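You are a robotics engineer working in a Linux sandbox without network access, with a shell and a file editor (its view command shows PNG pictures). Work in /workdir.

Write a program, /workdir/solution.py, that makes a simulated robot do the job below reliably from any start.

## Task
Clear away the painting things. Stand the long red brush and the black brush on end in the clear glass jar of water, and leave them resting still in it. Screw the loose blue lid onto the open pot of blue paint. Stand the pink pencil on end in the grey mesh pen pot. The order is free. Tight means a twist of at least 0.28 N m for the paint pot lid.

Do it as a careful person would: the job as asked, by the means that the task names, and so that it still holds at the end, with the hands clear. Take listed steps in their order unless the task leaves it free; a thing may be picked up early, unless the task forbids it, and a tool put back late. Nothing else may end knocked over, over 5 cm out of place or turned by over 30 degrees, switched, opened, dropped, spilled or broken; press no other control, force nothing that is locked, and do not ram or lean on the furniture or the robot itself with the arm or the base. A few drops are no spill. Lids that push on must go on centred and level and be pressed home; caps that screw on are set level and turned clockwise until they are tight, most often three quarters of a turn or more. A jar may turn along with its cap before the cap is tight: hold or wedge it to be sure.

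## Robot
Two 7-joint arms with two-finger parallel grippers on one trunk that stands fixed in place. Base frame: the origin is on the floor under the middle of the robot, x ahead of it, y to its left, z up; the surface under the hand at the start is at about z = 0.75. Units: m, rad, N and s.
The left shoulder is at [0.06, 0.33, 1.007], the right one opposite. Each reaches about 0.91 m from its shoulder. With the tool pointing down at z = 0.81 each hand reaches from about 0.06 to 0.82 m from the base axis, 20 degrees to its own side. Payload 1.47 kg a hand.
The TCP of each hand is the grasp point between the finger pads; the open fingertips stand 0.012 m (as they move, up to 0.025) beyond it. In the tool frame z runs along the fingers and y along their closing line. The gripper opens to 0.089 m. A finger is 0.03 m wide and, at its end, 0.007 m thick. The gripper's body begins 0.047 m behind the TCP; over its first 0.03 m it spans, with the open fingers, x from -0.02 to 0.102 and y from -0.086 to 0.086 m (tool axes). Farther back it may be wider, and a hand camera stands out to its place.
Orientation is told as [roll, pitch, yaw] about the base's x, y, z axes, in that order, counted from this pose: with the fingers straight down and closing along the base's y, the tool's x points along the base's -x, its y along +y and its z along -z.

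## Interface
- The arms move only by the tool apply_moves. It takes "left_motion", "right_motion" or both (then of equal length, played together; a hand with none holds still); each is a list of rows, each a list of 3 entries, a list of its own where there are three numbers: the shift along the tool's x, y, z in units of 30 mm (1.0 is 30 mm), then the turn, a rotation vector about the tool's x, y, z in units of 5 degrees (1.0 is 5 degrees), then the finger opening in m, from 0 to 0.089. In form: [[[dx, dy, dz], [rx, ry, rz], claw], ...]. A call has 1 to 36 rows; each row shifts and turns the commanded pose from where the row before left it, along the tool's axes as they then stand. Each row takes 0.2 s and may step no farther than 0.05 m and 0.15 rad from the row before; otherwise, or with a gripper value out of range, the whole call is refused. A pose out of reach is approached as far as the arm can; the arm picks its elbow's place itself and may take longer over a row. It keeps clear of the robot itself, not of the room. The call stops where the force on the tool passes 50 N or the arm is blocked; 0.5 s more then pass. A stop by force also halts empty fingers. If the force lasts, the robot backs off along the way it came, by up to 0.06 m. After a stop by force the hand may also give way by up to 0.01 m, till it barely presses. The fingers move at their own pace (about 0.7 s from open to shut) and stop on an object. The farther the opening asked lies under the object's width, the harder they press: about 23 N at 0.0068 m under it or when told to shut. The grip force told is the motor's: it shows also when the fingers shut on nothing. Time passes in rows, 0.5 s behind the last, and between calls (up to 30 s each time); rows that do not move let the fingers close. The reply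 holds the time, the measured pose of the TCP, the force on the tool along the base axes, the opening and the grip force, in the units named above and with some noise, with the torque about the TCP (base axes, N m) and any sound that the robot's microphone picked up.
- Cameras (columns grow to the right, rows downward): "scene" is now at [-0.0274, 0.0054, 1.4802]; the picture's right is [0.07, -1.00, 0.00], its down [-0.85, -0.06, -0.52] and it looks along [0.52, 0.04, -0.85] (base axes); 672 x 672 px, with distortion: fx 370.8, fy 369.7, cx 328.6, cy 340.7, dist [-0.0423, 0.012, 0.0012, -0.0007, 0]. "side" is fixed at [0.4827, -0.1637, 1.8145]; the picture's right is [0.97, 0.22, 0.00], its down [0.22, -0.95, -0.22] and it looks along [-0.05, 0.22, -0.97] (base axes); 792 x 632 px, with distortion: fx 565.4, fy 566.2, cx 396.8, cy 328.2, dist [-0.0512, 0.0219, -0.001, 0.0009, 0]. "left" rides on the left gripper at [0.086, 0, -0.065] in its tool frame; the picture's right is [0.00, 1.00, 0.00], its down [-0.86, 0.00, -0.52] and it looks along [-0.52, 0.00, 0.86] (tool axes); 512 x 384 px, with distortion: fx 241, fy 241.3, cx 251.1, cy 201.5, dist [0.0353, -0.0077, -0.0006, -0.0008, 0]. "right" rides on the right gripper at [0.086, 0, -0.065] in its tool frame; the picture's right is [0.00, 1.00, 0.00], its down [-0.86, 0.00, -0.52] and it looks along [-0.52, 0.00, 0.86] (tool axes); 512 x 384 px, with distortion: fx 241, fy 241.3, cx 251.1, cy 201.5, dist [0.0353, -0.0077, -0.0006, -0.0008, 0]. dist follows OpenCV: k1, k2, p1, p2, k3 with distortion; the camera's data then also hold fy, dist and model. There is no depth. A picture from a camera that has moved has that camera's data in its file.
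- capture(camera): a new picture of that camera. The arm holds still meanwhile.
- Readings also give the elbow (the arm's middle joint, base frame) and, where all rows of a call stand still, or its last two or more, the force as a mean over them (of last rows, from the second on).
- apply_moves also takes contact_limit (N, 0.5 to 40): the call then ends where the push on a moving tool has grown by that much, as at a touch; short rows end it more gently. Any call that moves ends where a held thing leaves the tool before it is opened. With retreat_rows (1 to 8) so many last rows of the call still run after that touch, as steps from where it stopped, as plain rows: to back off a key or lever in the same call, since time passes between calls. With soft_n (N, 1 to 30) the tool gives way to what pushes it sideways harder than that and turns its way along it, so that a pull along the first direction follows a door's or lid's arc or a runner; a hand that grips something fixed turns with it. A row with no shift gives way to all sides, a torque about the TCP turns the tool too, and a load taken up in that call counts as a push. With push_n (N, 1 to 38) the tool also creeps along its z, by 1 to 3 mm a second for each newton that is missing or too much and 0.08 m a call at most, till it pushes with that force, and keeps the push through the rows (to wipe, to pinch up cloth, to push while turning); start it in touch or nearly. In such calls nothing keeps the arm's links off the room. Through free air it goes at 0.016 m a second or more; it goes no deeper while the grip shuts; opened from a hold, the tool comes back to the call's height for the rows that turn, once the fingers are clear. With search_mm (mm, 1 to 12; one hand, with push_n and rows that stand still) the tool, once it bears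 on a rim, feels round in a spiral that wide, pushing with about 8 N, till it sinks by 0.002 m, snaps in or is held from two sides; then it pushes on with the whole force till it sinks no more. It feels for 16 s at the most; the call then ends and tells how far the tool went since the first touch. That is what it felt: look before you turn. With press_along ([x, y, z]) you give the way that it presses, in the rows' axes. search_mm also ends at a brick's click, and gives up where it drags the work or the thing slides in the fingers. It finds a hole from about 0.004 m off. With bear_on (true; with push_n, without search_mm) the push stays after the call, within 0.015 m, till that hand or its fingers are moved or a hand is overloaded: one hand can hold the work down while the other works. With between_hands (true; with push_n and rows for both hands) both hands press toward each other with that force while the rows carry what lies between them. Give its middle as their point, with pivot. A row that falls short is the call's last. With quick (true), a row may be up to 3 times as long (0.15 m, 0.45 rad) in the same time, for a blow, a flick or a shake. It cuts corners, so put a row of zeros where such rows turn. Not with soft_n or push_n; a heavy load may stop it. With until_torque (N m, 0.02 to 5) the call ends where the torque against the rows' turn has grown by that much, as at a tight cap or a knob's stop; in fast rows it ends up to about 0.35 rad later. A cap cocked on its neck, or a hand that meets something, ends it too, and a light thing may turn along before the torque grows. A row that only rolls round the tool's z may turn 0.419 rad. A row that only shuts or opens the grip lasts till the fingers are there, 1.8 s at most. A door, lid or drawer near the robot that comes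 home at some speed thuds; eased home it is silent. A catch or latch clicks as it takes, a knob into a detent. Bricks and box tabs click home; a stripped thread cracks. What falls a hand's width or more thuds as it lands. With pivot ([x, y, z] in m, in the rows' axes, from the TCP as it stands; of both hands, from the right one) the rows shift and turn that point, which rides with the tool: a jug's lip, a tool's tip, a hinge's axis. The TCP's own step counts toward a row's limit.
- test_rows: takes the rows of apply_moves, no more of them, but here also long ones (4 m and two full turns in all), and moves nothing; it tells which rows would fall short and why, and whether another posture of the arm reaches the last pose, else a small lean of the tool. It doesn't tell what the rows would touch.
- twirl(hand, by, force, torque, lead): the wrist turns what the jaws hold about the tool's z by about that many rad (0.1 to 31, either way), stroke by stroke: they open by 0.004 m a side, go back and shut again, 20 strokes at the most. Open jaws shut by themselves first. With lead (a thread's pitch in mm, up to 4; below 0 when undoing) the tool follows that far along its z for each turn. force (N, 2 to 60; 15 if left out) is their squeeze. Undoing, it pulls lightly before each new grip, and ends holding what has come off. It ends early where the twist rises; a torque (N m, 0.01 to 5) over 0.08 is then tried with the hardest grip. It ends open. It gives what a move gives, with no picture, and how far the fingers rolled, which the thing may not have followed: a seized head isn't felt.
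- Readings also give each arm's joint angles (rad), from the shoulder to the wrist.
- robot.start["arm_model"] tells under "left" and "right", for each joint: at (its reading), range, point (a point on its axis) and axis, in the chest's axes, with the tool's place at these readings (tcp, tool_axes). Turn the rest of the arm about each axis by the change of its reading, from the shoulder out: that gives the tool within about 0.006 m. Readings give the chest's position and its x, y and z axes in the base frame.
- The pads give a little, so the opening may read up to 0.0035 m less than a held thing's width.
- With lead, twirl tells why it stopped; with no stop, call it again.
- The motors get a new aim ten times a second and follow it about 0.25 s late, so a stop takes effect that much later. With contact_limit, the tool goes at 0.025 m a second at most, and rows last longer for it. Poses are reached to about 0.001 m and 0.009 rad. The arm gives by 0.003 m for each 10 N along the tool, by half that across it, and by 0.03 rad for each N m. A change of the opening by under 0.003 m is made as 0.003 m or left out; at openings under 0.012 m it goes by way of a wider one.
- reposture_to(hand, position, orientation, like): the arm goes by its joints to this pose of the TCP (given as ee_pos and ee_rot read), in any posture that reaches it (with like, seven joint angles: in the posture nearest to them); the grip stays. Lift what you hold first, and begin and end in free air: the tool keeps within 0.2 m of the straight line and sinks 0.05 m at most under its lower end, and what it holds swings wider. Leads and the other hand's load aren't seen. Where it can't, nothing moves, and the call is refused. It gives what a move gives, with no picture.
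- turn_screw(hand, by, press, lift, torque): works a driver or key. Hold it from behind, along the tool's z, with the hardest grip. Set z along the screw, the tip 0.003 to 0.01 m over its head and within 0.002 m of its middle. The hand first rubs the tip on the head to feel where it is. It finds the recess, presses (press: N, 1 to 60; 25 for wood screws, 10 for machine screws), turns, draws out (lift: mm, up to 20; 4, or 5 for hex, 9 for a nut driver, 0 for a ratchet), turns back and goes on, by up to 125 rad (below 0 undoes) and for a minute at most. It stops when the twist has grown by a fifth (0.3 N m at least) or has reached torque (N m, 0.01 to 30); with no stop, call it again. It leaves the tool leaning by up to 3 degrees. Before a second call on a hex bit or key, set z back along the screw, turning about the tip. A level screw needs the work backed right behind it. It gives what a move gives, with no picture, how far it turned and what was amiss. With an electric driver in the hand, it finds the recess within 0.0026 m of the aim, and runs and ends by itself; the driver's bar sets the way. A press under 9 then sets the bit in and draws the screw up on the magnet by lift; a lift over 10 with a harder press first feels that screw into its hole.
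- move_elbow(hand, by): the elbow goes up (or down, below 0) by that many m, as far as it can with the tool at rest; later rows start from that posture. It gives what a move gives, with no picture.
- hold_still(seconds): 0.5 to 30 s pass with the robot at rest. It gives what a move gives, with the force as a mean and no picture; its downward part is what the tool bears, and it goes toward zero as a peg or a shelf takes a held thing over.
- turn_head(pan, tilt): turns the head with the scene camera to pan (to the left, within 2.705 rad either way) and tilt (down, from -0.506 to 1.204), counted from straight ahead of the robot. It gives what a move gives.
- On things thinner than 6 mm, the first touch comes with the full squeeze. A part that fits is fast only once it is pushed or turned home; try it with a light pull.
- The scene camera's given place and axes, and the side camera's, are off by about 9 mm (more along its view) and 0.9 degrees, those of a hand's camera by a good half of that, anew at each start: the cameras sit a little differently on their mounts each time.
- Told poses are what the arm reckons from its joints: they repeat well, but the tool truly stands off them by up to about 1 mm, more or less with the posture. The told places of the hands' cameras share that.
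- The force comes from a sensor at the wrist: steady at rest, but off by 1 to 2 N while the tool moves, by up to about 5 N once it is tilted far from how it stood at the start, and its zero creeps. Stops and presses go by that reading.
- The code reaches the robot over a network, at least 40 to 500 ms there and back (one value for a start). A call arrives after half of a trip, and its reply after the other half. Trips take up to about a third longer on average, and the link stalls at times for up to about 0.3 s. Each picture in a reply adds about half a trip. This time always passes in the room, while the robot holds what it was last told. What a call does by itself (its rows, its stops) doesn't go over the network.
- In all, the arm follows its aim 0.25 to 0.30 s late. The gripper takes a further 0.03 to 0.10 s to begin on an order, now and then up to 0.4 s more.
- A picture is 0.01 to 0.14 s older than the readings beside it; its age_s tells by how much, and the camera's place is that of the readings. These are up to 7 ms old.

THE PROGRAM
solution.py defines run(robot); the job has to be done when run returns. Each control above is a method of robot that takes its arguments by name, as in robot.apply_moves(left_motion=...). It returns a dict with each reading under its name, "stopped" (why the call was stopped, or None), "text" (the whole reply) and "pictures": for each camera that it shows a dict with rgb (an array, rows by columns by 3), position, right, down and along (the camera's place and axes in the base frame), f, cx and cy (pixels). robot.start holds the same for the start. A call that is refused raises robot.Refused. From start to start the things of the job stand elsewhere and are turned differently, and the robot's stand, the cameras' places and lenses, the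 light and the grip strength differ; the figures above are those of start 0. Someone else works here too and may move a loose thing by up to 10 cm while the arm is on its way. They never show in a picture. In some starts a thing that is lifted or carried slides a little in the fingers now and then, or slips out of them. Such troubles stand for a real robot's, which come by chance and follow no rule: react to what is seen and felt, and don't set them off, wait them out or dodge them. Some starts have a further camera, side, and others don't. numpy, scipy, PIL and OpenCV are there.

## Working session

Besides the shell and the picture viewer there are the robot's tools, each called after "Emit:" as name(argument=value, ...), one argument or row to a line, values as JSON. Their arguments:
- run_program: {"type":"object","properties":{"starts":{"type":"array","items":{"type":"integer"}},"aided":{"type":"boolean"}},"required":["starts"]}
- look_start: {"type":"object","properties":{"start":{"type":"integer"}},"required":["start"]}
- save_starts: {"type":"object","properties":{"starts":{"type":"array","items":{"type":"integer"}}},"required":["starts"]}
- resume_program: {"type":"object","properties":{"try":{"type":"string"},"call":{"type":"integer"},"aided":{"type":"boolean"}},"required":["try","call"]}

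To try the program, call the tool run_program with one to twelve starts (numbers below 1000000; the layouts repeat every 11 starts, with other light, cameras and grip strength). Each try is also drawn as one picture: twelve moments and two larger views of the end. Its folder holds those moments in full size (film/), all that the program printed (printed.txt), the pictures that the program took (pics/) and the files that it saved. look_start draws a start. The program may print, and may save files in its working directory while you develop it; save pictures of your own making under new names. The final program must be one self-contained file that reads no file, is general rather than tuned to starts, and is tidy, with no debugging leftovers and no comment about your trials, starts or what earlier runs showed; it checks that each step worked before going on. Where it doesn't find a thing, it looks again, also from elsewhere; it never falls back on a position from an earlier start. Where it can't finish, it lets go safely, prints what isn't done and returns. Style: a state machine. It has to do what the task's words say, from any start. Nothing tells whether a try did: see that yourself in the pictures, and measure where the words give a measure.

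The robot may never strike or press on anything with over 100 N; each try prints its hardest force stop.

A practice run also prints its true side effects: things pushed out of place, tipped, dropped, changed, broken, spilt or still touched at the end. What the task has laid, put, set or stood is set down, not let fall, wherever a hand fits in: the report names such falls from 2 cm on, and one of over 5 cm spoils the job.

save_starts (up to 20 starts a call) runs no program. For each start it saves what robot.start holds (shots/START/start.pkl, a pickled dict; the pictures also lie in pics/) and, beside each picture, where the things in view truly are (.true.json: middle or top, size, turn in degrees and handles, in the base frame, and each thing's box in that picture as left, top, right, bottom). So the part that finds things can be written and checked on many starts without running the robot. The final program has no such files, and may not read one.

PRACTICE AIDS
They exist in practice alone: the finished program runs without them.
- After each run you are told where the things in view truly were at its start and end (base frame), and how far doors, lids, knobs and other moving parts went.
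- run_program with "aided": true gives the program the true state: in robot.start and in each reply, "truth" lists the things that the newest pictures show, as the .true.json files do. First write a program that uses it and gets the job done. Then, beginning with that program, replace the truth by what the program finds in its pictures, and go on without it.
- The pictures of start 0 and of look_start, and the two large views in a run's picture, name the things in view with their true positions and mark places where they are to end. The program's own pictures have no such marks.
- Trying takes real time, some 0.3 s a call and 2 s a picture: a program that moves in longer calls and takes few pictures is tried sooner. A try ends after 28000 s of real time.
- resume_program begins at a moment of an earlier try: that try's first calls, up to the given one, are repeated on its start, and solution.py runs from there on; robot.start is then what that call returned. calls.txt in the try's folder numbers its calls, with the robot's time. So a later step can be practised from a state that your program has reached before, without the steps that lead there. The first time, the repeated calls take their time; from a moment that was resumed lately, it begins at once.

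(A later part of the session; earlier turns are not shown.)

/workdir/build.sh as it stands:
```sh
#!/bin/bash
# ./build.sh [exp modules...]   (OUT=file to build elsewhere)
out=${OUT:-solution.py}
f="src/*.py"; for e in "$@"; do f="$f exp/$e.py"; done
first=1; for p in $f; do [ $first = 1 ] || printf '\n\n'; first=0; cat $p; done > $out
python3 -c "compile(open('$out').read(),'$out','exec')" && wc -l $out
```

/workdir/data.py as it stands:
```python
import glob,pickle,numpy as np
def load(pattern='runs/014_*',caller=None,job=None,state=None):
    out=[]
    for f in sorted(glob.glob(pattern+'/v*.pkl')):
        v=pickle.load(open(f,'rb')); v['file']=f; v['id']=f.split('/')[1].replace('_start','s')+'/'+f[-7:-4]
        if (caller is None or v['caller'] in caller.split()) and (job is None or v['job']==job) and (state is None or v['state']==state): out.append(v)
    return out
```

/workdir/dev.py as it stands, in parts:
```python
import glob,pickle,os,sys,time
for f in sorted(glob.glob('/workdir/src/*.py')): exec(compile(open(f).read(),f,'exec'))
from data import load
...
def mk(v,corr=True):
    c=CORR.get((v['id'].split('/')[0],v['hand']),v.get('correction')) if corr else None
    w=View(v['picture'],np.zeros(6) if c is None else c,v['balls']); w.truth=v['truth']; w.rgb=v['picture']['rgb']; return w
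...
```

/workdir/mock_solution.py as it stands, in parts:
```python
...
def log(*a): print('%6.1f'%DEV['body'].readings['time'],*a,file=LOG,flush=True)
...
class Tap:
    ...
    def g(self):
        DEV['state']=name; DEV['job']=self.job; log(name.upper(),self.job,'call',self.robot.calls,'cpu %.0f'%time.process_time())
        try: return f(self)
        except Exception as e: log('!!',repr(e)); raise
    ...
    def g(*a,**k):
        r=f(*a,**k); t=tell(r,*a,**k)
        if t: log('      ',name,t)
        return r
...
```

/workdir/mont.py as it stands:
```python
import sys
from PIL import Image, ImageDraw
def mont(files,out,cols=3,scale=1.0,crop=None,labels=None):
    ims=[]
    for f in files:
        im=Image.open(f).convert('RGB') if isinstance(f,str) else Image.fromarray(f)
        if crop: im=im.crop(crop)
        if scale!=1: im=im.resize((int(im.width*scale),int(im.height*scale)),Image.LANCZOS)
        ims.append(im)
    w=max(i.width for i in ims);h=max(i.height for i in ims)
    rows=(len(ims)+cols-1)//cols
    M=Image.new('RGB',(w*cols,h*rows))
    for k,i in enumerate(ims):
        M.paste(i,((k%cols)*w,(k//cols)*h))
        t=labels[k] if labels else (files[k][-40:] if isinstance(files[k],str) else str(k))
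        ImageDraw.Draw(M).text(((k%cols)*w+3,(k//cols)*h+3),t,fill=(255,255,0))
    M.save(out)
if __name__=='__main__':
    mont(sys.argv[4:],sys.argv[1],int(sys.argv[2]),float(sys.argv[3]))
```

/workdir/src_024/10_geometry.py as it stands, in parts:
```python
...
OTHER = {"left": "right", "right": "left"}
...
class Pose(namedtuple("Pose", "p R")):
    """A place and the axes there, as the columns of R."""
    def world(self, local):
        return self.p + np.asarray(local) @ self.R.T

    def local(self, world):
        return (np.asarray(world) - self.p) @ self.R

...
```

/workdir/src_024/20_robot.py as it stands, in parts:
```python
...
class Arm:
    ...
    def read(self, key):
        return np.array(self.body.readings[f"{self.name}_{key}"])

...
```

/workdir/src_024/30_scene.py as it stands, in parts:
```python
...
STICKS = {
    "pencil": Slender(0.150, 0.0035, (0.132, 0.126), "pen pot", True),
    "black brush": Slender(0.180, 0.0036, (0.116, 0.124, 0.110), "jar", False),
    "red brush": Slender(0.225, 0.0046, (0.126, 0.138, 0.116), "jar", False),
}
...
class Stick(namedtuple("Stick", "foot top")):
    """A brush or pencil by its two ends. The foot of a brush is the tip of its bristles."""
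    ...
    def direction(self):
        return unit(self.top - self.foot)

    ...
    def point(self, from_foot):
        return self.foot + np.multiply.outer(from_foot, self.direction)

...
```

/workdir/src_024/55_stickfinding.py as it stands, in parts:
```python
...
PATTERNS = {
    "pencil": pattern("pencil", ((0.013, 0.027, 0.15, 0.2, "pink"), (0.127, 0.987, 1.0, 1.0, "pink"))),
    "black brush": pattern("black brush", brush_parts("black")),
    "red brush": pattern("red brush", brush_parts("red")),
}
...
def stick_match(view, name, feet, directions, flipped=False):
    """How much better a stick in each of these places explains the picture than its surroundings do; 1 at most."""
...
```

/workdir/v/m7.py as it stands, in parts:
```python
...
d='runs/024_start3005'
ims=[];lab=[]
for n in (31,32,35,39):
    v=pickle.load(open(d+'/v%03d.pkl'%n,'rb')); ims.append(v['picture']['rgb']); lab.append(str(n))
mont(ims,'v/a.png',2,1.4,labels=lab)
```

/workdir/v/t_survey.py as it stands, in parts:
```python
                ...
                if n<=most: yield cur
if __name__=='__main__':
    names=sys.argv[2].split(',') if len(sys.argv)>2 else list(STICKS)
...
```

Emit:
run_program(
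  starts=[34,35,36,37,38,39,40,41,42,43,44],
  aided=true,
)

```text
start 34: the program ran to its end; ended at 331 s after 218 calls; force stops 0; side effects: none; picture: runs/025_start34/film.png
truly, at the start (base frame, m): art brush middle [0.589, 0.292, 0.755], turned -98.0 degrees; rinsing jar middle [0.496, -0.029, 0.794], turned -99.0 degrees; paste brush middle [0.503, -0.431, 0.754], turned -5.0 degrees; paint pot middle [0.642, 0.085, 0.775], turned 151.0 degrees; coloured pencil middle [0.697, -0.035, 0.753], turned -33.0 degrees; pen pot middle [0.566, -0.221, 0.799], turned -149.0 degrees; paint pot lid middle [0.5, 0.15, 0.756], turned -90.0 degrees; paper swim ring middle [0.685, -0.265, 0.75], its own corners [[0.674, -0.254, 0.75], [0.674, -0.276, 0.75], [0.696, -0.276, 0.75], [0.696, -0.254, 0.75]], 100% lying open; paper swim ring middle [0.68, -0.335, 0.75], its own corners [[0.669, -0.324, 0.75], [0.669, -0.346, 0.75], [0.691, -0.346, 0.75], [0.691, -0.325, 0.75]], 100% lying open
truly, at the end (base frame, m): art brush middle [0.583, 0.293, 0.755], turned -98.0 degrees; rinsing jar middle [0.496, -0.029, 0.794], turned -99.0 degrees; paste brush middle [0.502, -0.435, 0.754], turned -5.0 degrees; paint pot middle [0.642, 0.085, 0.775], turned 151.0 degrees; coloured pencil middle [0.694, -0.04, 0.753], turned -30.0 degrees; pen pot middle [0.566, -0.221, 0.799], turned -149.0 degrees
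truly, parts that move: black binder clip upper wire turns from 0 (shut) to 160 (open) degrees: -0 at the start, -0 to -0 on the way, -0 at the end; black binder clip jaw turns from 0 (shut) to 38 (open) degrees: -0 at the start, -0 to -0 on the way, -0 at the end; black binder clip lower wire turns from 0 (shut) to 160 (open) degrees: -0 at the start, -0 to -0 on the way, -0 at the end; hot glue rod slides from 0 (shut) to 45 (open) mm: 0 at the start, 0 to 0 on the way, 0 at the end; glue gun switch slides from 0 (shut) to 8 (open) mm: 0 at the start, 0 to 0 on the way, 0 at the end

start 35: the program ran to its end; ended at 291 s after 219 calls; force stops 0; side effects: none; picture: runs/025_start35/film.png
truly, at the start (base frame, m): art brush middle [0.624, 0.241, 0.755], turned 137.0 degrees; rinsing jar middle [0.669, -0.089, 0.794], turned 104.0 degrees; paste brush middle [0.63, -0.512, 0.754], turned -43.0 degrees; paint pot middle [0.555, -0.061, 0.775], turned 73.0 degrees; coloured pencil middle [0.746, -0.196, 0.753], turned -27.0 degrees; pen pot middle [0.604, -0.33, 0.799], turned -2.0 degrees; paint pot lid middle [0.55, 0.1, 0.756], turned -90.0 degrees; paper swim ring middle [0.735, -0.315, 0.75], its own corners [[0.724, -0.304, 0.75], [0.724, -0.326, 0.75], [0.746, -0.326, 0.75], [0.746, -0.304, 0.75]], 100% lying open; paper swim ring middle [0.73, -0.385, 0.75], its own corners [[0.719, -0.374, 0.75], [0.719, -0.396, 0.75], [0.741, -0.396, 0.75], [0.741, -0.375, 0.75]], 100% lying open
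truly, at the end (base frame, m): art brush middle [0.623, 0.24, 0.755], turned 137.0 degrees; rinsing jar middle [0.669, -0.089, 0.794], turned 104.0 degrees; paste brush middle [0.573, -0.506, 0.754], turned -48.0 degrees; paint pot middle [0.555, -0.061, 0.775], turned 73.0 degrees; coloured pencil middle [0.743, -0.201, 0.753], turned -25.0 degrees; pen pot middle [0.604, -0.33, 0.799], turned -2.0 degrees
truly, parts that move: black binder clip jaw turns from 0 (shut) to 38 (open) degrees: -0 at the start, -0 to -0 on the way, -0 at the end; black binder clip upper wire turns from 0 (shut) to 160 (open) degrees: -0 at the start, -0 to -0 on the way, -0 at the end; black binder clip lower wire turns from 0 (shut) to 160 (open) degrees: -0 at the start, -0 to -0 on the way, -0 at the end; hot glue rod slides from 0 (shut) to 45 (open) mm: 0 at the start, 0 to 0 on the way, 0 at the end; glue gun switch slides from 0 (shut) to 8 (open) mm: 0 at the start, 0 to 0 on the way, 0 at the end; glue gun trigger slides from 0 (shut) to 10 (open) mm: -0 at the start, -0 to -0 on the way, -0 at the end

start 36: the program ran to its end; ended at 334 s after 217 calls; force stops 0; side effects: none; picture: runs/025_start36/film.png
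truly, at the start (base frame, m): art brush middle [0.564, 0.3, 0.755], turned 51.0 degrees; rinsing jar middle [0.695, -0.025, 0.794], turned -170.0 degrees; paste brush middle [0.542, -0.378, 0.754], turned 133.0 degrees; paint pot middle [0.435, -0.009, 0.775], turned 68.0 degrees; coloured pencil middle [0.688, -0.178, 0.753], turned -143.0 degrees; pen pot middle [0.417, -0.242, 0.799], turned 93.0 degrees; paint pot lid middle [0.5, 0.15, 0.756], turned -90.0 degrees; paper swim ring middle [0.685, -0.265, 0.75], its own corners [[0.674, -0.254, 0.75], [0.674, -0.276, 0.75], [0.696, -0.276, 0.75], [0.696, -0.254, 0.75]], 100% lying open; paper swim ring middle [0.68, -0.335, 0.75], its own corners [[0.669, -0.324, 0.75], [0.669, -0.346, 0.75], [0.691, -0.346, 0.75], [0.691, -0.325, 0.75]], 100% lying open
truly, at the end (base frame, m): art brush middle [0.564, 0.301, 0.755], turned 52.0 degrees; rinsing jar middle [0.695, -0.025, 0.794], turned -170.0 degrees; paste brush middle [0.543, -0.377, 0.754], turned 135.0 degrees; paint pot middle [0.435, -0.009, 0.775], turned 68.0 degrees; coloured pencil middle [0.69, -0.182, 0.753], turned -141.0 degrees; pen pot middle [0.417, -0.242, 0.799], turned 93.0 degrees
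truly, parts that move: black binder clip upper wire turns from 0 (shut) to 160 (open) degrees: -0 at the start, -0 to -0 on the way, -0 at the end; black binder clip jaw turns from 0 (shut) to 38 (open) degrees: -0 at the start, -0 to -0 on the way, -0 at the end; black binder clip lower wire turns from 0 (shut) to 160 (open) degrees: -0 at the start, -0 to -0 on the way, -0 at the end; hot glue rod slides from 0 (shut) to 45 (open) mm: 0 at the start, 0 to 0 on the way, 0 at the end; glue gun switch slides from 0 (shut) to 8 (open) mm: 0 at the start, 0 to 0 on the way, 0 at the end

start 37: the program ran to its end; ended at 352 s after 219 calls; force stops 0; side effects: none; picture: runs/025_start37/film.png
truly, at the start (base frame, m): art brush middle [0.595, 0.184, 0.755], turned -14.0 degrees; rinsing jar middle [0.506, -0.05, 0.794], turned -168.0 degrees; paste brush middle [0.641, -0.309, 0.754], turned 35.0 degrees; paint pot middle [0.68, 0.031, 0.775], turned 68.0 degrees; coloured pencil middle [0.724, -0.159, 0.753], turned 3.0 degrees; pen pot middle [0.499, -0.211, 0.799], turned -76.0 degrees; paint pot lid middle [0.55, 0.1, 0.756], turned -90.0 degrees
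truly, at the end (base frame, m): art brush middle [0.669, 0.23, 0.754], turned -5.0 degrees; rinsing jar middle [0.506, -0.05, 0.794], turned -168.0 degrees; paste brush middle [0.641, -0.308, 0.754], turned 34.0 degrees; paint pot middle [0.68, 0.031, 0.775], turned 68.0 degrees; coloured pencil middle [0.724, -0.164, 0.753], turned 7.0 degrees; pen pot middle [0.499, -0.211, 0.799], turned -76.0 degrees
truly, parts that move: black binder clip jaw turns from 0 (shut) to 38 (open) degrees: -0 at the start, -0 to -0 on the way, -0 at the end; black binder clip upper wire turns from 0 (shut) to 160 (open) degrees: -0 at the start, -0 to -0 on the way, -0 at the end; black binder clip lower wire turns from 0 (shut) to 160 (open) degrees: -0 at the start, -0 to -0 on the way, -0 at the end

start 38: the program ran to its end; ended at 273 s after 217 calls; force stops 0; side effects: none; picture: runs/025_start38/film.png
truly, at the start (base frame, m): art brush middle [0.538, 0.423, 0.755], turned 93.0 degrees; rinsing jar middle [0.601, 0.029, 0.794], turned 52.0 degrees; paste brush middle [0.446, -0.266, 0.754], turned -133.0 degrees; paint pot middle [0.462, 0.041, 0.775], turned 94.0 degrees; coloured pencil middle [0.693, -0.139, 0.753], turned 5.0 degrees; pen pot middle [0.441, -0.092, 0.799], turned -64.0 degrees; paint pot lid middle [0.5, 0.2, 0.756], turned -90.0 degrees
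truly, at the end (base frame, m): art brush middle [0.536, 0.423, 0.755], turned 92.0 degrees; rinsing jar middle [0.601, 0.029, 0.794], turned 52.0 degrees; paste brush middle [0.442, -0.263, 0.754], turned -133.0 degrees; paint pot middle [0.462, 0.041, 0.775], turned 94.0 degrees; coloured pencil middle [0.694, -0.143, 0.753], turned 7.0 degrees; pen pot middle [0.441, -0.092, 0.799], turned -64.0 degrees
truly, parts that move: black binder clip upper wire turns from 0 (shut) to 160 (open) degrees: -0 at the start, -0 to -0 on the way, -0 at the end; black binder clip jaw turns from 0 (shut) to 38 (open) degrees: -0 at the start, -0 to -0 on the way, -0 at the end; black binder clip lower wire turns from 0 (shut) to 160 (open) degrees: -0 at the start, -0 to -0 on the way, -0 at the end; hot glue rod slides from 0 (shut) to 45 (open) mm: 0 at the start, 0 to 0 on the way, 0 at the end

start 39: the program ran to its end; ended at 250 s after 192 calls; force stops 0; side effects: none; picture: runs/025_start39/film.png
truly, at the start (base frame, m): art brush middle [0.656, 0.194, 0.755], turned -4.0 degrees; rinsing jar middle [0.533, -0.192, 0.794], turned 69.0 degrees; paste brush middle [0.517, -0.507, 0.754], turned -15.0 degrees; paint pot middle [0.529, -0.029, 0.775], turned 31.0 degrees; coloured pencil middle [0.752, -0.223, 0.753], turned 66.0 degrees; pen pot middle [0.607, -0.412, 0.799], turned 81.0 degrees; paint pot lid middle [0.55, 0.1, 0.756], turned -90.0 degrees
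truly, at the end (base frame, m): art brush middle [0.656, 0.198, 0.755], turned -4.0 degrees; rinsing jar middle [0.533, -0.192, 0.794], turned 69.0 degrees; paste brush middle [0.606, -0.501, 0.754], turned -11.0 degrees; paint pot middle [0.529, -0.029, 0.775], turned 31.0 degrees; coloured pencil middle [0.748, -0.222, 0.753], turned 64.0 degrees; pen pot middle [0.607, -0.412, 0.799], turned 81.0 degrees
truly, parts that move: black binder clip jaw turns from 0 (shut) to 38 (open) degrees: -0 at the start, -0 to -0 on the way, -0 at the end; black binder clip upper wire turns from 0 (shut) to 160 (open) degrees: -0 at the start, -0 to -0 on the way, -0 at the end; black binder clip lower wire turns from 0 (shut) to 160 (open) degrees: -0 at the start, -0 to -0 on the way, -0 at the end

start 40: the program ran to its end; ended at 282 s after 216 calls; force stops 0; side effects: none; picture: runs/025_start40/film.png
truly, at the start (base frame, m): art brush middle [0.589, 0.325, 0.755], turned 140.0 degrees; rinsing jar middle [0.541, 0.112, 0.794], turned -32.0 degrees; paste brush middle [0.349, -0.348, 0.754], turned 99.0 degrees; paint pot middle [0.375, 0.041, 0.775], turned -140.0 degrees; coloured pencil middle [0.6, -0.134, 0.753], turned -138.0 degrees; pen pot middle [0.421, -0.175, 0.799], turned 29.0 degrees; paint pot lid middle [0.45, 0.15, 0.756], turned -90.0 degrees
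truly, at the end (base frame, m): art brush middle [0.588, 0.325, 0.755], turned 141.0 degrees; rinsing jar middle [0.541, 0.112, 0.794], turned -32.0 degrees; paste brush middle [0.349, -0.348, 0.754], turned 98.0 degrees; paint pot middle [0.375, 0.041, 0.775], turned -140.0 degrees; coloured pencil middle [0.598, -0.131, 0.753], turned -135.0 degrees; pen pot middle [0.421, -0.175, 0.799], turned 29.0 degrees
truly, parts that move: black binder clip upper wire turns from 0 (shut) to 160 (open) degrees: -0 at the start, -0 to -0 on the way, -0 at the end; black binder clip jaw turns from 0 (shut) to 38 (open) degrees: -0 at the start, -0 to -0 on the way, -0 at the end; black binder clip lower wire turns from 0 (shut) to 160 (open) degrees: -0 at the start, -0 to -0 on the way, -0 at the end

start 41: the program ran to its end; ended at 347 s after 221 calls; force stops 0; side effects: none; picture: runs/025_start41/film.png
truly, at the start (base frame, m): art brush middle [0.516, 0.374, 0.755], turned -162.0 degrees; rinsing jar middle [0.548, 0.021, 0.794], turned -39.0 degrees; paste brush middle [0.371, -0.052, 0.754], turned 53.0 degrees; paint pot middle [0.392, 0.093, 0.775], turned 125.0 degrees; coloured pencil middle [0.605, -0.087, 0.753], turned 2.0 degrees; pen pot middle [0.457, -0.271, 0.799], turned 2.0 degrees; paint pot lid middle [0.45, 0.2, 0.756], turned -90.0 degrees
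truly, at the end (base frame, m): art brush middle [0.514, 0.377, 0.755], turned -162.0 degrees; rinsing jar middle [0.548, 0.021, 0.794], turned -39.0 degrees; paste brush middle [0.429, -0.086, 0.753], turned 30.0 degrees; paint pot middle [0.392, 0.093, 0.775], turned 125.0 degrees; coloured pencil middle [0.605, -0.089, 0.753], turned 5.0 degrees; pen pot middle [0.457, -0.271, 0.799], turned 2.0 degrees
truly, parts that move: black binder clip upper wire turns from 0 (shut) to 160 (open) degrees: -0 at the start, -0 to -0 on the way, -0 at the end; black binder clip jaw turns from 0 (shut) to 38 (open) degrees: -0 at the start, -0 to -0 on the way, -0 at the end; black binder clip lower wire turns from 0 (shut) to 160 (open) degrees: -0 at the start, -0 to -0 on the way, -0 at the end; hot glue rod slides from 0 (shut) to 45 (open) mm: 0 at the start, 0 to 0 on the way, 0 at the end

start 42: the program ran to its end; ended at 294 s after 217 calls; force stops 0; side effects: none; picture: runs/025_start42/film.png
truly, at the start (base frame, m): art brush middle [0.544, 0.334, 0.755], turned 170.0 degrees; rinsing jar middle [0.631, 0.051, 0.794], turned 173.0 degrees; paste brush middle [0.531, -0.249, 0.754], turned 71.0 degrees; paint pot middle [0.483, 0.069, 0.775], turned 36.0 degrees; coloured pencil middle [0.673, -0.076, 0.753], turned 60.0 degrees; pen pot middle [0.376, -0.125, 0.799], turned 66.0 degrees; paint pot lid middle [0.45, 0.2, 0.756], turned -90.0 degrees; paper swim ring middle [0.635, -0.215, 0.75], its own corners [[0.624, -0.204, 0.75], [0.624, -0.226, 0.75], [0.646, -0.226, 0.75], [0.646, -0.204, 0.75]], 100% lying open; paper swim ring middle [0.63, -0.285, 0.75], its own corners [[0.619, -0.274, 0.75], [0.619, -0.296, 0.75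], [0.641, -0.296, 0.75], [0.641, -0.275, 0.75]], 100% lying open
truly, at the end (base frame, m): art brush middle [0.545, 0.337, 0.755], turned 170.0 degrees; rinsing jar middle [0.631, 0.051, 0.794], turned 173.0 degrees; paste brush middle [0.532, -0.249, 0.754], turned 71.0 degrees; paint pot middle [0.483, 0.069, 0.775], turned 36.0 degrees; coloured pencil middle [0.671, -0.076, 0.753], turned 58.0 degrees; pen pot middle [0.376, -0.125, 0.799], turned 66.0 degrees
truly, parts that move: black binder clip upper wire turns from 0 (shut) to 160 (open) degrees: -0 at the start, -0 to -0 on the way, -0 at the end; black binder clip jaw turns from 0 (shut) to 38 (open) degrees: -0 at the start, -0 to -0 on the way, -0 at the end; black binder clip lower wire turns from 0 (shut) to 160 (open) degrees: -0 at the start, -0 to -0 on the way, -0 at the end; hot glue rod slides from 0 (shut) to 45 (open) mm: 0 at the start, 0 to 0 on the way, 0 at the end; glue gun switch slides from 0 (shut) to 8 (open) mm: 0 at the start, 0 to 0 on the way, 0 at the end

start 43: the program ran to its end; ended at 285 s after 220 calls; force stops 0; side effects: none; picture: runs/025_start43/film.png
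truly, at the start (base frame, m): art brush middle [0.444, 0.431, 0.755], turned -44.0 degrees; rinsing jar middle [0.501, 0.025, 0.794], turned 127.0 degrees; paste brush middle [0.644, -0.319, 0.754], turned -178.0 degrees; paint pot middle [0.639, 0.13, 0.775], turned 135.0 degrees; coloured pencil middle [0.656, -0.124, 0.753], turned 136.0 degrees; pen pot middle [0.486, -0.323, 0.799], turned -103.0 degrees; paper swim ring middle [0.685, -0.215, 0.75], its own corners [[0.674, -0.204, 0.75], [0.674, -0.226, 0.75], [0.696, -0.226, 0.75], [0.696, -0.204, 0.75]], 100% lying open; paint pot lid middle [0.5, 0.2, 0.756], turned -90.0 degrees; paper swim ring middle [0.68, -0.285, 0.75], its own corners [[0.669, -0.274, 0.75], [0.669, -0.296, 0.75], [0.691, -0.296, 0.75], [0.691, -0.275, 0.75]], 100% lying open
truly, at the end (base frame, m): art brush middle [0.485, 0.379, 0.755], turned -46.0 degrees; rinsing jar middle [0.501, 0.025, 0.794], turned 127.0 degrees; paste brush middle [0.643, -0.322, 0.754], turned -178.0 degrees; paint pot middle [0.639, 0.13, 0.775], turned 135.0 degrees; coloured pencil middle [0.654, -0.128, 0.753], turned 134.0 degrees; pen pot middle [0.486, -0.323, 0.799], turned -103.0 degrees
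truly, parts that move: black binder clip upper wire turns from 0 (shut) to 160 (open) degrees: -0 at the start, -0 to -0 on the way, -0 at the end; black binder clip jaw turns from 0 (shut) to 38 (open) degrees: -0 at the start, -0 to -0 on the way, -0 at the end; black binder clip lower wire turns from 0 (shut) to 160 (open) degrees: -0 at the start, -0 to -0 on the way, -0 at the end; hot glue rod slides from 0 (shut) to 45 (open) mm: 0 at the start, 0 to 0 on the way, 0 at the end; glue gun switch slides from 0 (shut) to 8 (open) mm: 0 at the start, 0 to 0 on the way, 0 at the end

start 44: the program ran to its end; ended at 243 s after 167 calls; force stops 0; side effects: none; picture: runs/025_start44/film.png
truly, at the start (base frame, m): art brush middle [0.508, 0.383, 0.755], turned 42.0 degrees; rinsing jar middle [0.44, 0.105, 0.794], turned 127.0 degrees; paste brush middle [0.569, -0.177, 0.754], turned 178.0 degrees; paint pot middle [0.689, 0.089, 0.775], turned 27.0 degrees; coloured pencil middle [0.718, -0.114, 0.753], turned -123.0 degrees; pen pot middle [0.574, -0.26, 0.799], turned -142.0 degrees; paint pot lid middle [0.5, 0.2, 0.756], turned -90.0 degrees
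truly, at the end (base frame, m): art brush middle [0.496, 0.462, 0.755], turned 51.0 degrees; rinsing jar middle [0.44, 0.105, 0.794], turned 127.0 degrees; paste brush middle [0.569, -0.177, 0.754], turned 178.0 degrees; paint pot middle [0.689, 0.089, 0.775], turned 27.0 degrees; coloured pencil middle [0.716, -0.113, 0.753], turned -119.0 degrees; pen pot middle [0.574, -0.26, 0.799], turned -142.0 degrees
truly, parts that move: black binder clip upper wire turns from 0 (shut) to 160 (open) degrees: -0 at the start, -0 to -0 on the way, -0 at the end; black binder clip jaw turns from 0 (shut) to 38 (open) degrees: -0 at the start, -0 to -0 on the way, -0 at the end; black binder clip lower wire turns from 0 (shut) to 160 (open) degrees: -0 at the start, -0 to -0 on the way, -0 at the end; hot glue rod slides from 0 (shut) to 45 (open) mm: 0 at the start, 0 to 0 on the way, 0 at the end
```

```bash
cd /workdir && ./build.sh trace >/dev/null; cat > v/t_along.py <<'E'
import sys; sys.path.insert(0,'/workdir')
from dev import *
import matplotlib; matplotlib.use('Agg')
import matplotlib.pyplot as plt
rec=[]
for d in sorted(glob.glob('runs/025_*')):
    for e in pickle.load(open(d+'/along.pkl','rb')):
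        v=pickle.load(open(d+'/v%03d.pkl'%e['n'],'rb')); v['id']='x/%d'%e['n']
        w=mk(v); a=v['arms'][v['hand']]; P=Pose(a['p'],a['R']); way=Stick(*e['way'])
        held=Stick(*P.world(P.local(way)*(1,0,1)))
        t=v['truth'].get(e['name'])
        true=(np.array(t['centre'])-held.middle)@held.direction if t else np.nan
        rec.append((d[-2:],e,w,held,true))
pickle.dump([(a,e,np.array(h),t) for a,e,w,h,t in rec],open('/tmp/al.pkl','wb'))
if __name__=='__main__':
    fig,ax=plt.subplots(3,1,figsize=(14,12))
    for s,e,w,held,true in rec:
        offs=np.arange(-0.14,0.141,0.002)
        sc=stick_match(w,e['name'],held.point(offs),np.tile(held.direction,(len(offs),1)),e['flipped'])
        ax[list(STICKS).index(e['name'])].plot(offs-true,sc,lw=1.5 if e['by']==0 else .5,color='k' if e['by']==0 else 'r' if e['by']>0 else 'b')
        print(s,e['name'],'by %.0f'%(1e3*e['by']),'fl',e['flipped'],'op %.1f'%(1e3*e['opening']),'true %.0f'%(1e3*true),'best %.0f %.2f'%(1e3*offs[sc.argmax()],sc.max()),'at true %.2f'%sc[np.abs(offs-true).argmin()],'at guess %.2f'%sc[np.abs(offs-e['by'])<0.007].max())
    plt.savefig('v/a.png',dpi=90)
E
python3 v/t_along.py 2>&1 | tail -135
```

```text
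Traceback (most recent call last):
  File "/workdir/v/t_along.py", line 3, in <module>
    import matplotlib; matplotlib.use('Agg')
    ^^^^^^^^^^^^^^^^^
ModuleNotFoundError: No module named 'matplotlib'
```

```bash
cd /workdir && python3 - <<'E'
s=open('v/t_along.py').read()
s=s.replace("import matplotlib; matplotlib.use('Agg')\nimport matplotlib.pyplot as plt\n","").replace("    fig,ax=plt.subplots(3,1,figsize=(14,12))\n","    ims=[];lab=[]\n")
i=s.index("        ax[list"); j=s.index("        print(s,e")
s=s[:i]+"        if e['by']==0: ims.append(w.rgb[:,180:330]); lab.append(s)\n"+s[j:]
s=s.replace("plt.savefig('v/a.png',dpi=90)","mont(ims,'v/a.png',11,0.9,labels=lab)")
open('v/t_along.py','w').write(s)
E
python3 v/t_along.py 2>&1 | sort -k2,2 -s | cut -c1-110
```

```text
34 black brush by 0 fl False op 6.0 true 0 best 0 0.25 at true 0.25 at guess 0.25
34 black brush by 29 fl False op 4.8 true 1 best 4 0.17 at true 0.15 at guess 0.14
34 black brush by -37 fl False op 7.2 true 1 best -2 0.31 at true 0.29 at guess 0.07
34 black brush by -84 fl False op 6.0 true 1 best -36 0.34 at true 0.21 at guess 0.16
35 black brush by 0 fl False op 0.0 true 49 best -140 0.00 at true -0.14 at guess -0.07
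35 black brush by 19 fl False op 5.3 true 2 best 2 0.12 at true 0.12 at guess 0.10
35 black brush by -17 fl False op 6.7 true 1 best 0 0.31 at true 0.29 at guess 0.22
35 black brush by -41 fl False op 7.3 true 1 best -4 0.37 at true 0.35 at guess 0.14
36 black brush by 0 fl False op 5.9 true -1 best -2 0.25 at true 0.25 at guess 0.25
36 black brush by 47 fl False op 3.7 true -1 best -140 0.00 at true 0.00 at guess -0.07
36 black brush by -17 fl False op 6.8 true -1 best 0 0.33 at true 0.32 at guess 0.25
36 black brush by -93 fl False op 5.6 true -1 best -18 0.31 at true 0.26 at guess 0.12
37 black brush by 0 fl False op 6.1 true 1 best 0 0.29 at true 0.29 at guess 0.29
37 black brush by 55 fl False op 3.2 true 1 best 10 0.02 at true -0.02 at guess -0.03
37 black brush by -5 fl False op 6.1 true 0 best 60 0.33 at true 0.31 at guess 0.31
37 black brush by -92 fl False op 5.5 true -0 best 6 0.41 at true 0.41 at guess 0.15
38 black brush by 0 fl False op 6.0 true 2 best 8 0.07 at true 0.06 at guess 0.06
38 black brush by 58 fl False op 3.3 true 2 best -140 0.00 at true 0.00 at guess -0.07
38 black brush by -18 fl False op 6.9 true 2 best -4 0.28 at true 0.25 at guess 0.20
38 black brush by -51 fl False op 7.2 true 1 best 2 0.37 at true 0.37 at guess 0.11
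39 black brush by 0 fl False op 6.0 true 1 best 0 0.15 at true 0.15 at guess 0.15
39 black brush by 34 fl False op 0.0 true -83 best -140 0.00 at true 0.00 at guess -0.07
40 black brush by 0 fl False op 6.1 true 0 best 0 0.16 at true 0.16 at guess 0.16
40 black brush by 3 fl False op 6.1 true 1 best 2 0.18 at true 0.16 at guess 0.18
40 black brush by -12 fl False op 6.5 true 1 best 2 0.24 at true 0.24 at guess 0.18
40 black brush by -92 fl False op 5.4 true -0 best -4 0.42 at true 0.40 at guess 0.16
41 black brush by 0 fl False op 6.0 true 2 best 4 0.13 at true 0.13 at guess 0.13
41 black brush by 9 fl False op 0.0 true -3 best -140 0.00 at true -0.06 at guess -0.07
41 black brush by -33 fl False op 7.3 true 2 best 18 0.43 at true 0.41 at guess 0.31
41 black brush by -67 fl False op 6.7 true 0 best -12 0.41 at true 0.39 at guess 0.25
42 black brush by 0 fl False op 6.0 true 1 best 4 0.12 at true 0.12 at guess 0.12
42 black brush by 23 fl False op 4.8 true 2 best 4 0.13 at true 0.11 at guess 0.08
42 black brush by -34 fl False op 7.2 true 1 best 0 0.28 at true 0.28 at guess 0.07
42 black brush by -77 fl False op 6.0 true 1 best -4 0.35 at true 0.33 at guess 0.19
43 black brush by 0 fl False op 5.9 true -1 best -2 0.16 at true 0.16 at guess 0.16
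43 black brush by 3 fl False op 5.9 true -1 best 0 0.17 at true 0.17 at guess 0.17
43 black brush by -23 fl False op 6.8 true -0 best 0 0.30 at true 0.30 at guess 0.18
43 black brush by -63 fl False op 7.2 true 0 best -2 0.41 at true 0.40 at guess 0.24
34 pencil by 0 fl False op 7.2 true 2 best 2 0.33 at true 0.33 at guess 0.33
34 pencil by 5 fl False op 7.2 true 2 best -30 0.26 at true 0.25 at guess 0.25
34 pencil by -39 fl False op 7.2 true 2 best 2 0.39 at true 0.39 at guess 0.06
34 pencil by -85 fl False op 7.2 true 2 best 0 0.50 at true 0.47 at guess -0.06
35 pencil by 0 fl False op 7.3 true 2 best 4 0.24 at true 0.18 at guess 0.24
35 pencil by 10 fl False op 7.3 true 1 best -30 0.21 at true 0.16 at guess 0.16
35 pencil by -24 fl False op 7.3 true 2 best 0 0.37 at true 0.36 at guess 0.17
35 pencil by -58 fl False op 7.3 true 1 best -2 0.51 at true 0.51 at guess 0.12
36 pencil by 0 fl True op 7.1 true 2 best 28 0.24 at true 0.23 at guess 0.23
36 pencil by 15 fl True op 7.1 true 2 best 40 0.17 at true 0.10 at guess 0.14
36 pencil by -15 fl True op 7.1 true 1 best -2 0.43 at true 0.41 at guess 0.30
36 pencil by -92 fl True op 7.1 true 2 best 2 0.70 at true 0.70 at guess 0.11
37 pencil by 0 fl False op 7.2 true 0 best -26 0.21 at true 0.17 at guess 0.19
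37 pencil by 6 fl False op 7.2 true 1 best -20 0.25 at true 0.21 at guess 0.21
37 pencil by -17 fl False op 7.2 true 0 best 8 0.26 at true 0.22 at guess 0.16
37 pencil by -66 fl False op 7.2 true -0 best 0 0.43 at true 0.43 at guess 0.09
38 pencil by 0 fl False op 7.2 true 2 best 4 0.26 at true 0.21 at guess 0.26
38 pencil by 9 fl False op 7.2 true 3 best -22 0.30 at true 0.23 at guess 0.25
38 pencil by -11 fl False op 7.2 true 2 best 4 0.37 at true 0.33 at guess 0.30
38 pencil by -41 fl False op 7.2 true 2 best 4 0.54 at true 0.51 at guess 0.25
39 pencil by 0 fl False op 7.1 true 2 best 8 0.08 at true 0.07 at guess 0.08
39 pencil by 24 fl False op 7.1 true 0 best -140 0.00 at true -0.02 at guess -0.05
39 pencil by -8 fl False op 7.1 true 0 best 2 0.11 at true 0.08 at guess 0.11
39 pencil by -65 fl False op 7.1 true 1 best 2 0.43 at true 0.42 at guess 0.03
40 pencil by 0 fl True op 7.1 true 1 best -4 0.38 at true 0.36 at guess 0.38
40 pencil by 4 fl True op 7.1 true 0 best -2 0.35 at true 0.35 at guess 0.35
40 pencil by -14 fl True op 7.1 true 1 best -2 0.35 at true 0.33 at guess 0.28
40 pencil by -97 fl True op 7.1 true 0 best -6 0.54 at true 0.52 at guess 0.08
41 pencil by 0 fl False op 7.3 true 1 best -28 0.09 at true 0.05 at guess 0.08
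41 pencil by 11 fl False op 7.3 true 2 best -14 0.17 at true 0.11 at guess 0.13
41 pencil by -1 fl False op 7.3 true 1 best -34 0.17 at true 0.16 at guess 0.16
41 pencil by -85 fl False op 7.3 true 1 best 0 0.50 at true 0.42 at guess 0.08
42 pencil by 0 fl False op 7.2 true 2 best 0 0.48 at true 0.44 at guess 0.48
42 pencil by 14 fl False op 7.2 true 3 best -14 0.44 at true 0.41 at guess 0.40
42 pencil by -10 fl False op 7.2 true 3 best 2 0.52 at true 0.46 at guess 0.50
42 pencil by -96 fl False op 7.2 true 3 best -4 0.34 at true 0.30 at guess -0.07
43 pencil by 0 fl True op 7.2 true 2 best 0 0.12 at true 0.08 at guess 0.12
43 pencil by 7 fl True op 7.2 true 2 best -6 0.03 at true -0.02 at guess 0.01
43 pencil by -10 fl True op 7.2 true 2 best -24 0.16 at true 0.13 at guess 0.13
43 pencil by -51 fl True op 7.2 true 2 best 0 0.34 at true 0.31 at guess 0.02
44 pencil by 0 fl True op 7.1 true 3 best -140 0.00 at true -0.09 at guess -0.07
44 pencil by 3 fl True op 7.1 true 1 best -140 0.00 at true -0.06 at guess -0.05
44 pencil by -9 fl True op 7.1 true 2 best -140 0.00 at true -0.05 at guess -0.04
44 pencil by -56 fl True op 7.1 true 1 best 80 0.05 at true 0.01 at guess -0.10
34 red brush by 0 fl False op 8.0 true 2 best 2 0.50 at true 0.50 at guess 0.50
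34 red brush by 7 fl False op 8.0 true 0 best -2 0.48 at true 0.47 at guess 0.47
34 red brush by -14 fl False op 8.8 true 1 best -2 0.53 at true 0.50 at guess 0.49
34 red brush by -106 fl False op 6.8 true 2 best 2 0.30 at true 0.30 at guess -0.01
35 red brush by 0 fl False op 8.1 true 3 best 0 0.64 at true 0.62 at guess 0.64
35 red brush by 61 fl False op 5.6 true 2 best 10 0.34 at true 0.32 at guess 0.15
35 red brush by -33 fl False op 9.2 true 2 best -4 0.60 at true 0.54 at guess 0.40
35 red brush by -95 fl False op 6.7 true 2 best -14 0.26 at true 0.25 at guess -0.01
36 red brush by 0 fl False op 8.1 true -1 best 12 0.43 at true 0.41 at guess 0.43
36 red brush by 26 fl False op 6.8 true -1 best 2 0.28 at true 0.25 at guess 0.26
36 red brush by -25 fl False op 9.3 true 1 best -4 0.43 at true 0.41 at guess 0.36
36 red brush by -59 fl False op 8.7 true -1 best -2 0.42 at true 0.40 at guess 0.14
37 red brush by 0 fl False op 8.1 true 1 best 80 0.49 at true 0.48 at guess 0.48
37 red brush by 30 fl False op 0.0 true -60 best -140 0.00 at true 0.00 at guess -0.11
37 red brush by -32 fl False op 9.3 true -0 best -4 0.39 at true 0.36 at guess 0.28
37 red brush by -99 fl False op 6.7 true -1 best -40 0.23 at true 0.22 at guess -0.04
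38 red brush by 0 fl False op 8.1 true 1 best -6 0.60 at true 0.54 at guess 0.60
38 red brush by 57 fl False op 5.7 true 1 best 0 0.24 at true 0.24 at guess 0.16
38 red brush by -20 fl False op 9.3 true 1 best -4 0.50 at true 0.47 at guess 0.42
38 red brush by -40 fl False op 9.3 true -0 best -2 0.46 at true 0.43 at guess 0.22
39 red brush by 0 fl False op 7.7 true 2 best 0 0.49 at true 0.48 at guess 0.49
39 red brush by 11 fl False op 7.7 true 0 best -6 0.51 at true 0.50 at guess 0.45
39 red brush by -30 fl False op 9.2 true -0 best 48 0.42 at true 0.37 at guess 0.31
39 red brush by -90 fl False op 6.8 true -0 best -2 0.41 at true 0.40 at guess 0.03
40 red brush by 0 fl False op 8.2 true 1 best -4 0.61 at true 0.56 at guess 0.61
40 red brush by 71 fl False op 4.8 true 1 best 4 0.19 at true 0.14 at guess 0.12
40 red brush by -16 fl False op 8.8 true 1 best -6 0.60 at true 0.57 at guess 0.57
40 red brush by -87 fl False op 7.1 true 1 best -8 0.30 at true 0.27 at guess 0.04
41 red brush by 0 fl False op 8.0 true 1 best 14 0.37 at true 0.33 at guess 0.35
41 red brush by 16 fl False op 7.5 true 1 best 58 0.21 at true 0.13 at guess 0.17
41 red brush by -27 fl False op 9.2 true 1 best -4 0.39 at true 0.37 at guess 0.32
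41 red brush by -47 fl False op 9.2 true 1 best -2 0.35 at true 0.33 at guess 0.10
42 red brush by 0 fl False op 8.1 true -0 best 10 0.55 at true 0.54 at guess 0.54
42 red brush by 26 fl False op 6.8 true 1 best 0 0.42 at true 0.42 at guess 0.39
42 red brush by -10 fl False op 8.5 true 0 best -6 0.71 at true 0.65 at guess 0.71
42 red brush by -75 fl False op 7.5 true 1 best 0 0.47 at true 0.47 at guess 0.17
43 red brush by 0 fl False op 7.9 true 0 best 64 0.39 at true 0.37 at guess 0.37
43 red brush by 65 fl False op 0.0 true -66 best -140 0.00 at true 0.00 at guess -0.11
43 red brush by -40 fl False op 9.2 true -0 best -4 0.35 at true 0.34 at guess 0.23
43 red brush by -71 fl False op 7.9 true -0 best -2 0.43 at true 0.41 at guess 0.17
44 red brush by 0 fl False op 0.0 true -43 best -140 0.00 at true -0.06 at guess -0.11
44 red brush by 56 fl False op 5.7 true 1 best 4 0.34 at true 0.33 at guess 0.25
44 red brush by -16 fl False op 8.8 true 1 best -8 0.55 at true 0.47 at guess 0.53
44 red brush by -36 fl False op 9.2 true 0 best -6 0.46 at true 0.42 at guess 0.29
```

View /workdir/v/a.png

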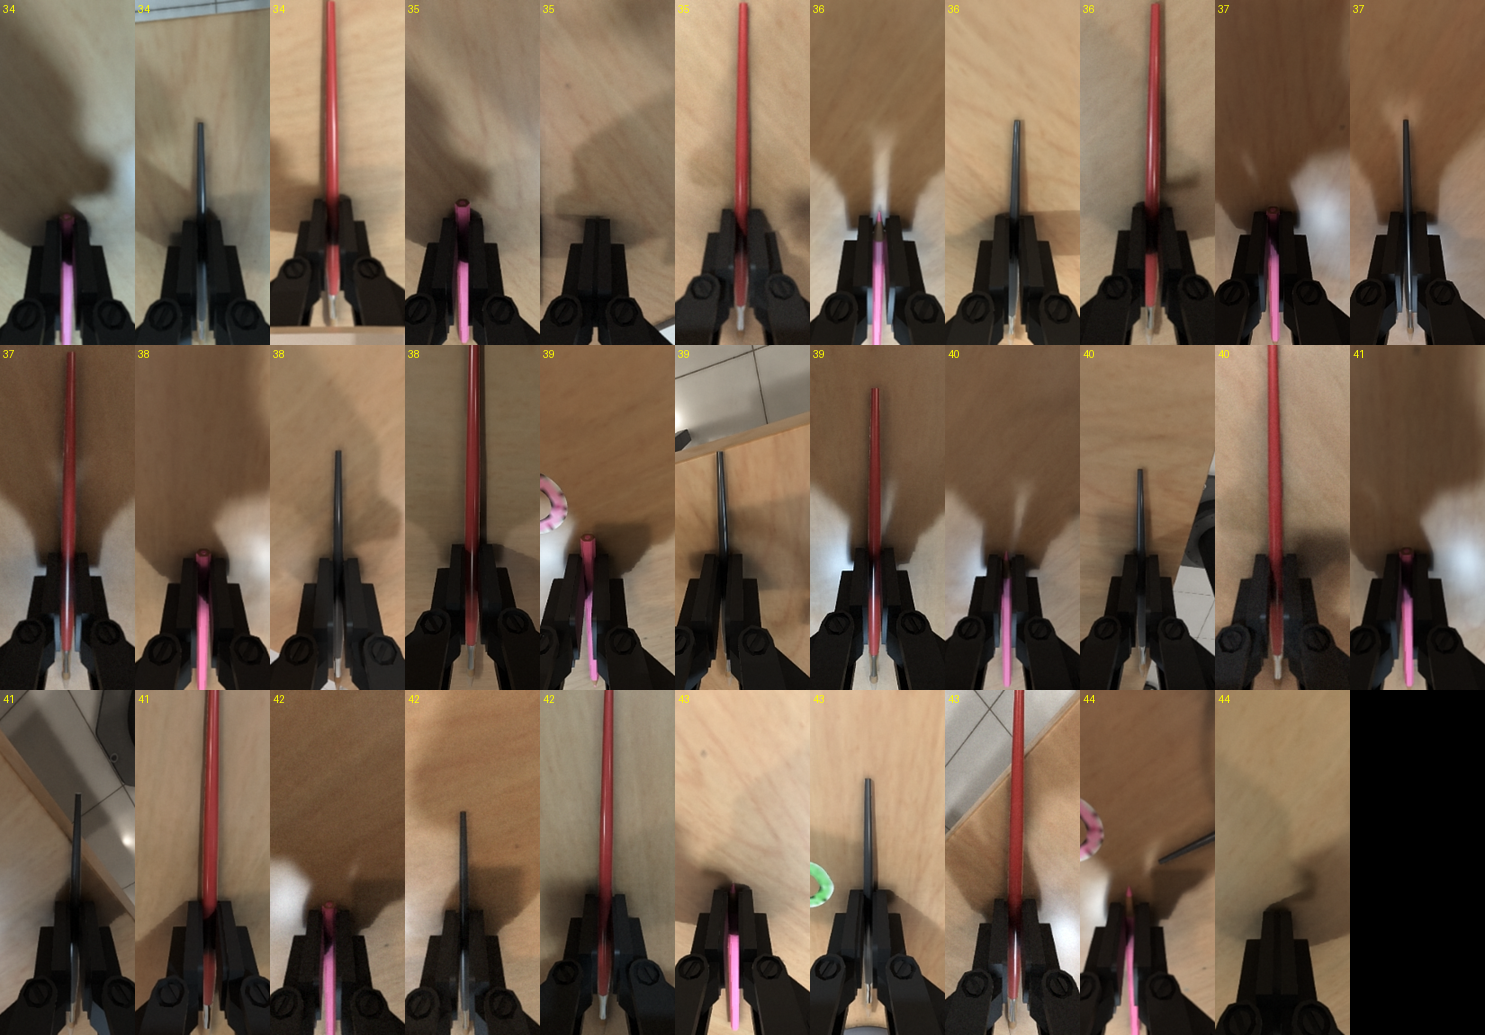

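```bash
cd /workdir && cat > v/t_open.py <<'E'
import sys; sys.path.insert(0,'/workdir')
from dev import *
out={n:[] for n in STICKS}
for d in sorted(glob.glob('runs/0[12]*_start*')):
    if not os.path.exists(d+'/log.txt') or d[5:8] in('025',) or d[5:8]<'017': continue
    L=[l for l in open(d+'/log.txt') if ' view ' in l and 'look_across' in l]
    for l in L:
        n=int(l.split()[2]); v=pickle.load(open(d+'/v%03d.pkl'%n,'rb'))
        a=v['arms'][OTHER[v['hand']]]
        if not a['load'] or a['load'][0] not in STICKS or a['opening']<0.002: continue
        name,pl=a['load']; g=Stick(*pl); grip=-g.foot[0]/g.direction[0]
        P=PATTERNS[name]; m=P.weights>0
        out[name].append((round(1e3*(a['opening']-2*np.interp(grip,P.places[m],P.radii[m])),2),round(1e3*a['opening'],1),round(1e3*grip),d[5:]))
for n,o in out.items():
    o.sort(); print(n,len(o),o[:6],o[len(o)//2],o[-3:])
E
python3 v/t_open.py
```

```text
pencil 51 [(-0.8, 6.2, 125, '022_start50'), (-0.7, 6.3, 126, '022_start46'), (-0.5, 6.5, 131, '017_start43'), (-0.5, 6.5, 132, '023_start60'), (0.0, 7.0, 126, '024_start7013'), (0.0, 7.0, 132, '024_start3005')] (0.2, 7.2, 131, '024_start2003') [(0.3, 7.3, 132, '024_start10019'), (0.3, 7.3, 133, '020_start41'), (0.3, 7.3, 133, '022_start54')]
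black brush 59 [(-0.34, 5.2, 116, '024_start3005'), (-0.34, 5.2, 116, '024_start3005'), (-0.34, 5.2, 116, '024_start3005'), (-0.01, 5.5, 116, '023_start58'), (0.14, 5.9, 110, '017_start43'), (0.32, 6.1, 110, '023_start66')] (0.47, 6.0, 116, '017_start34') [(0.61, 6.4, 110, '020_start35'), (0.7, 6.5, 109, '022_start54'), (0.7, 6.5, 109, '023_start65')]
red brush 52 [(0.0, 7.9, 125, '024_start9017'), (0.02, 7.9, 125, '022_start55'), (0.02, 7.9, 125, '024_start2003'), (0.04, 7.9, 126, '024_start11021'), (0.05, 7.9, 126, '017_start43'), (0.07, 7.9, 127, '022_start49')] (0.17, 8.0, 127, '023_start62') [(0.36, 8.2, 126, '022_start53'), (0.45, 7.8, 138, '024_start7013'), (0.55, 8.4, 126, '017_start38')]
```

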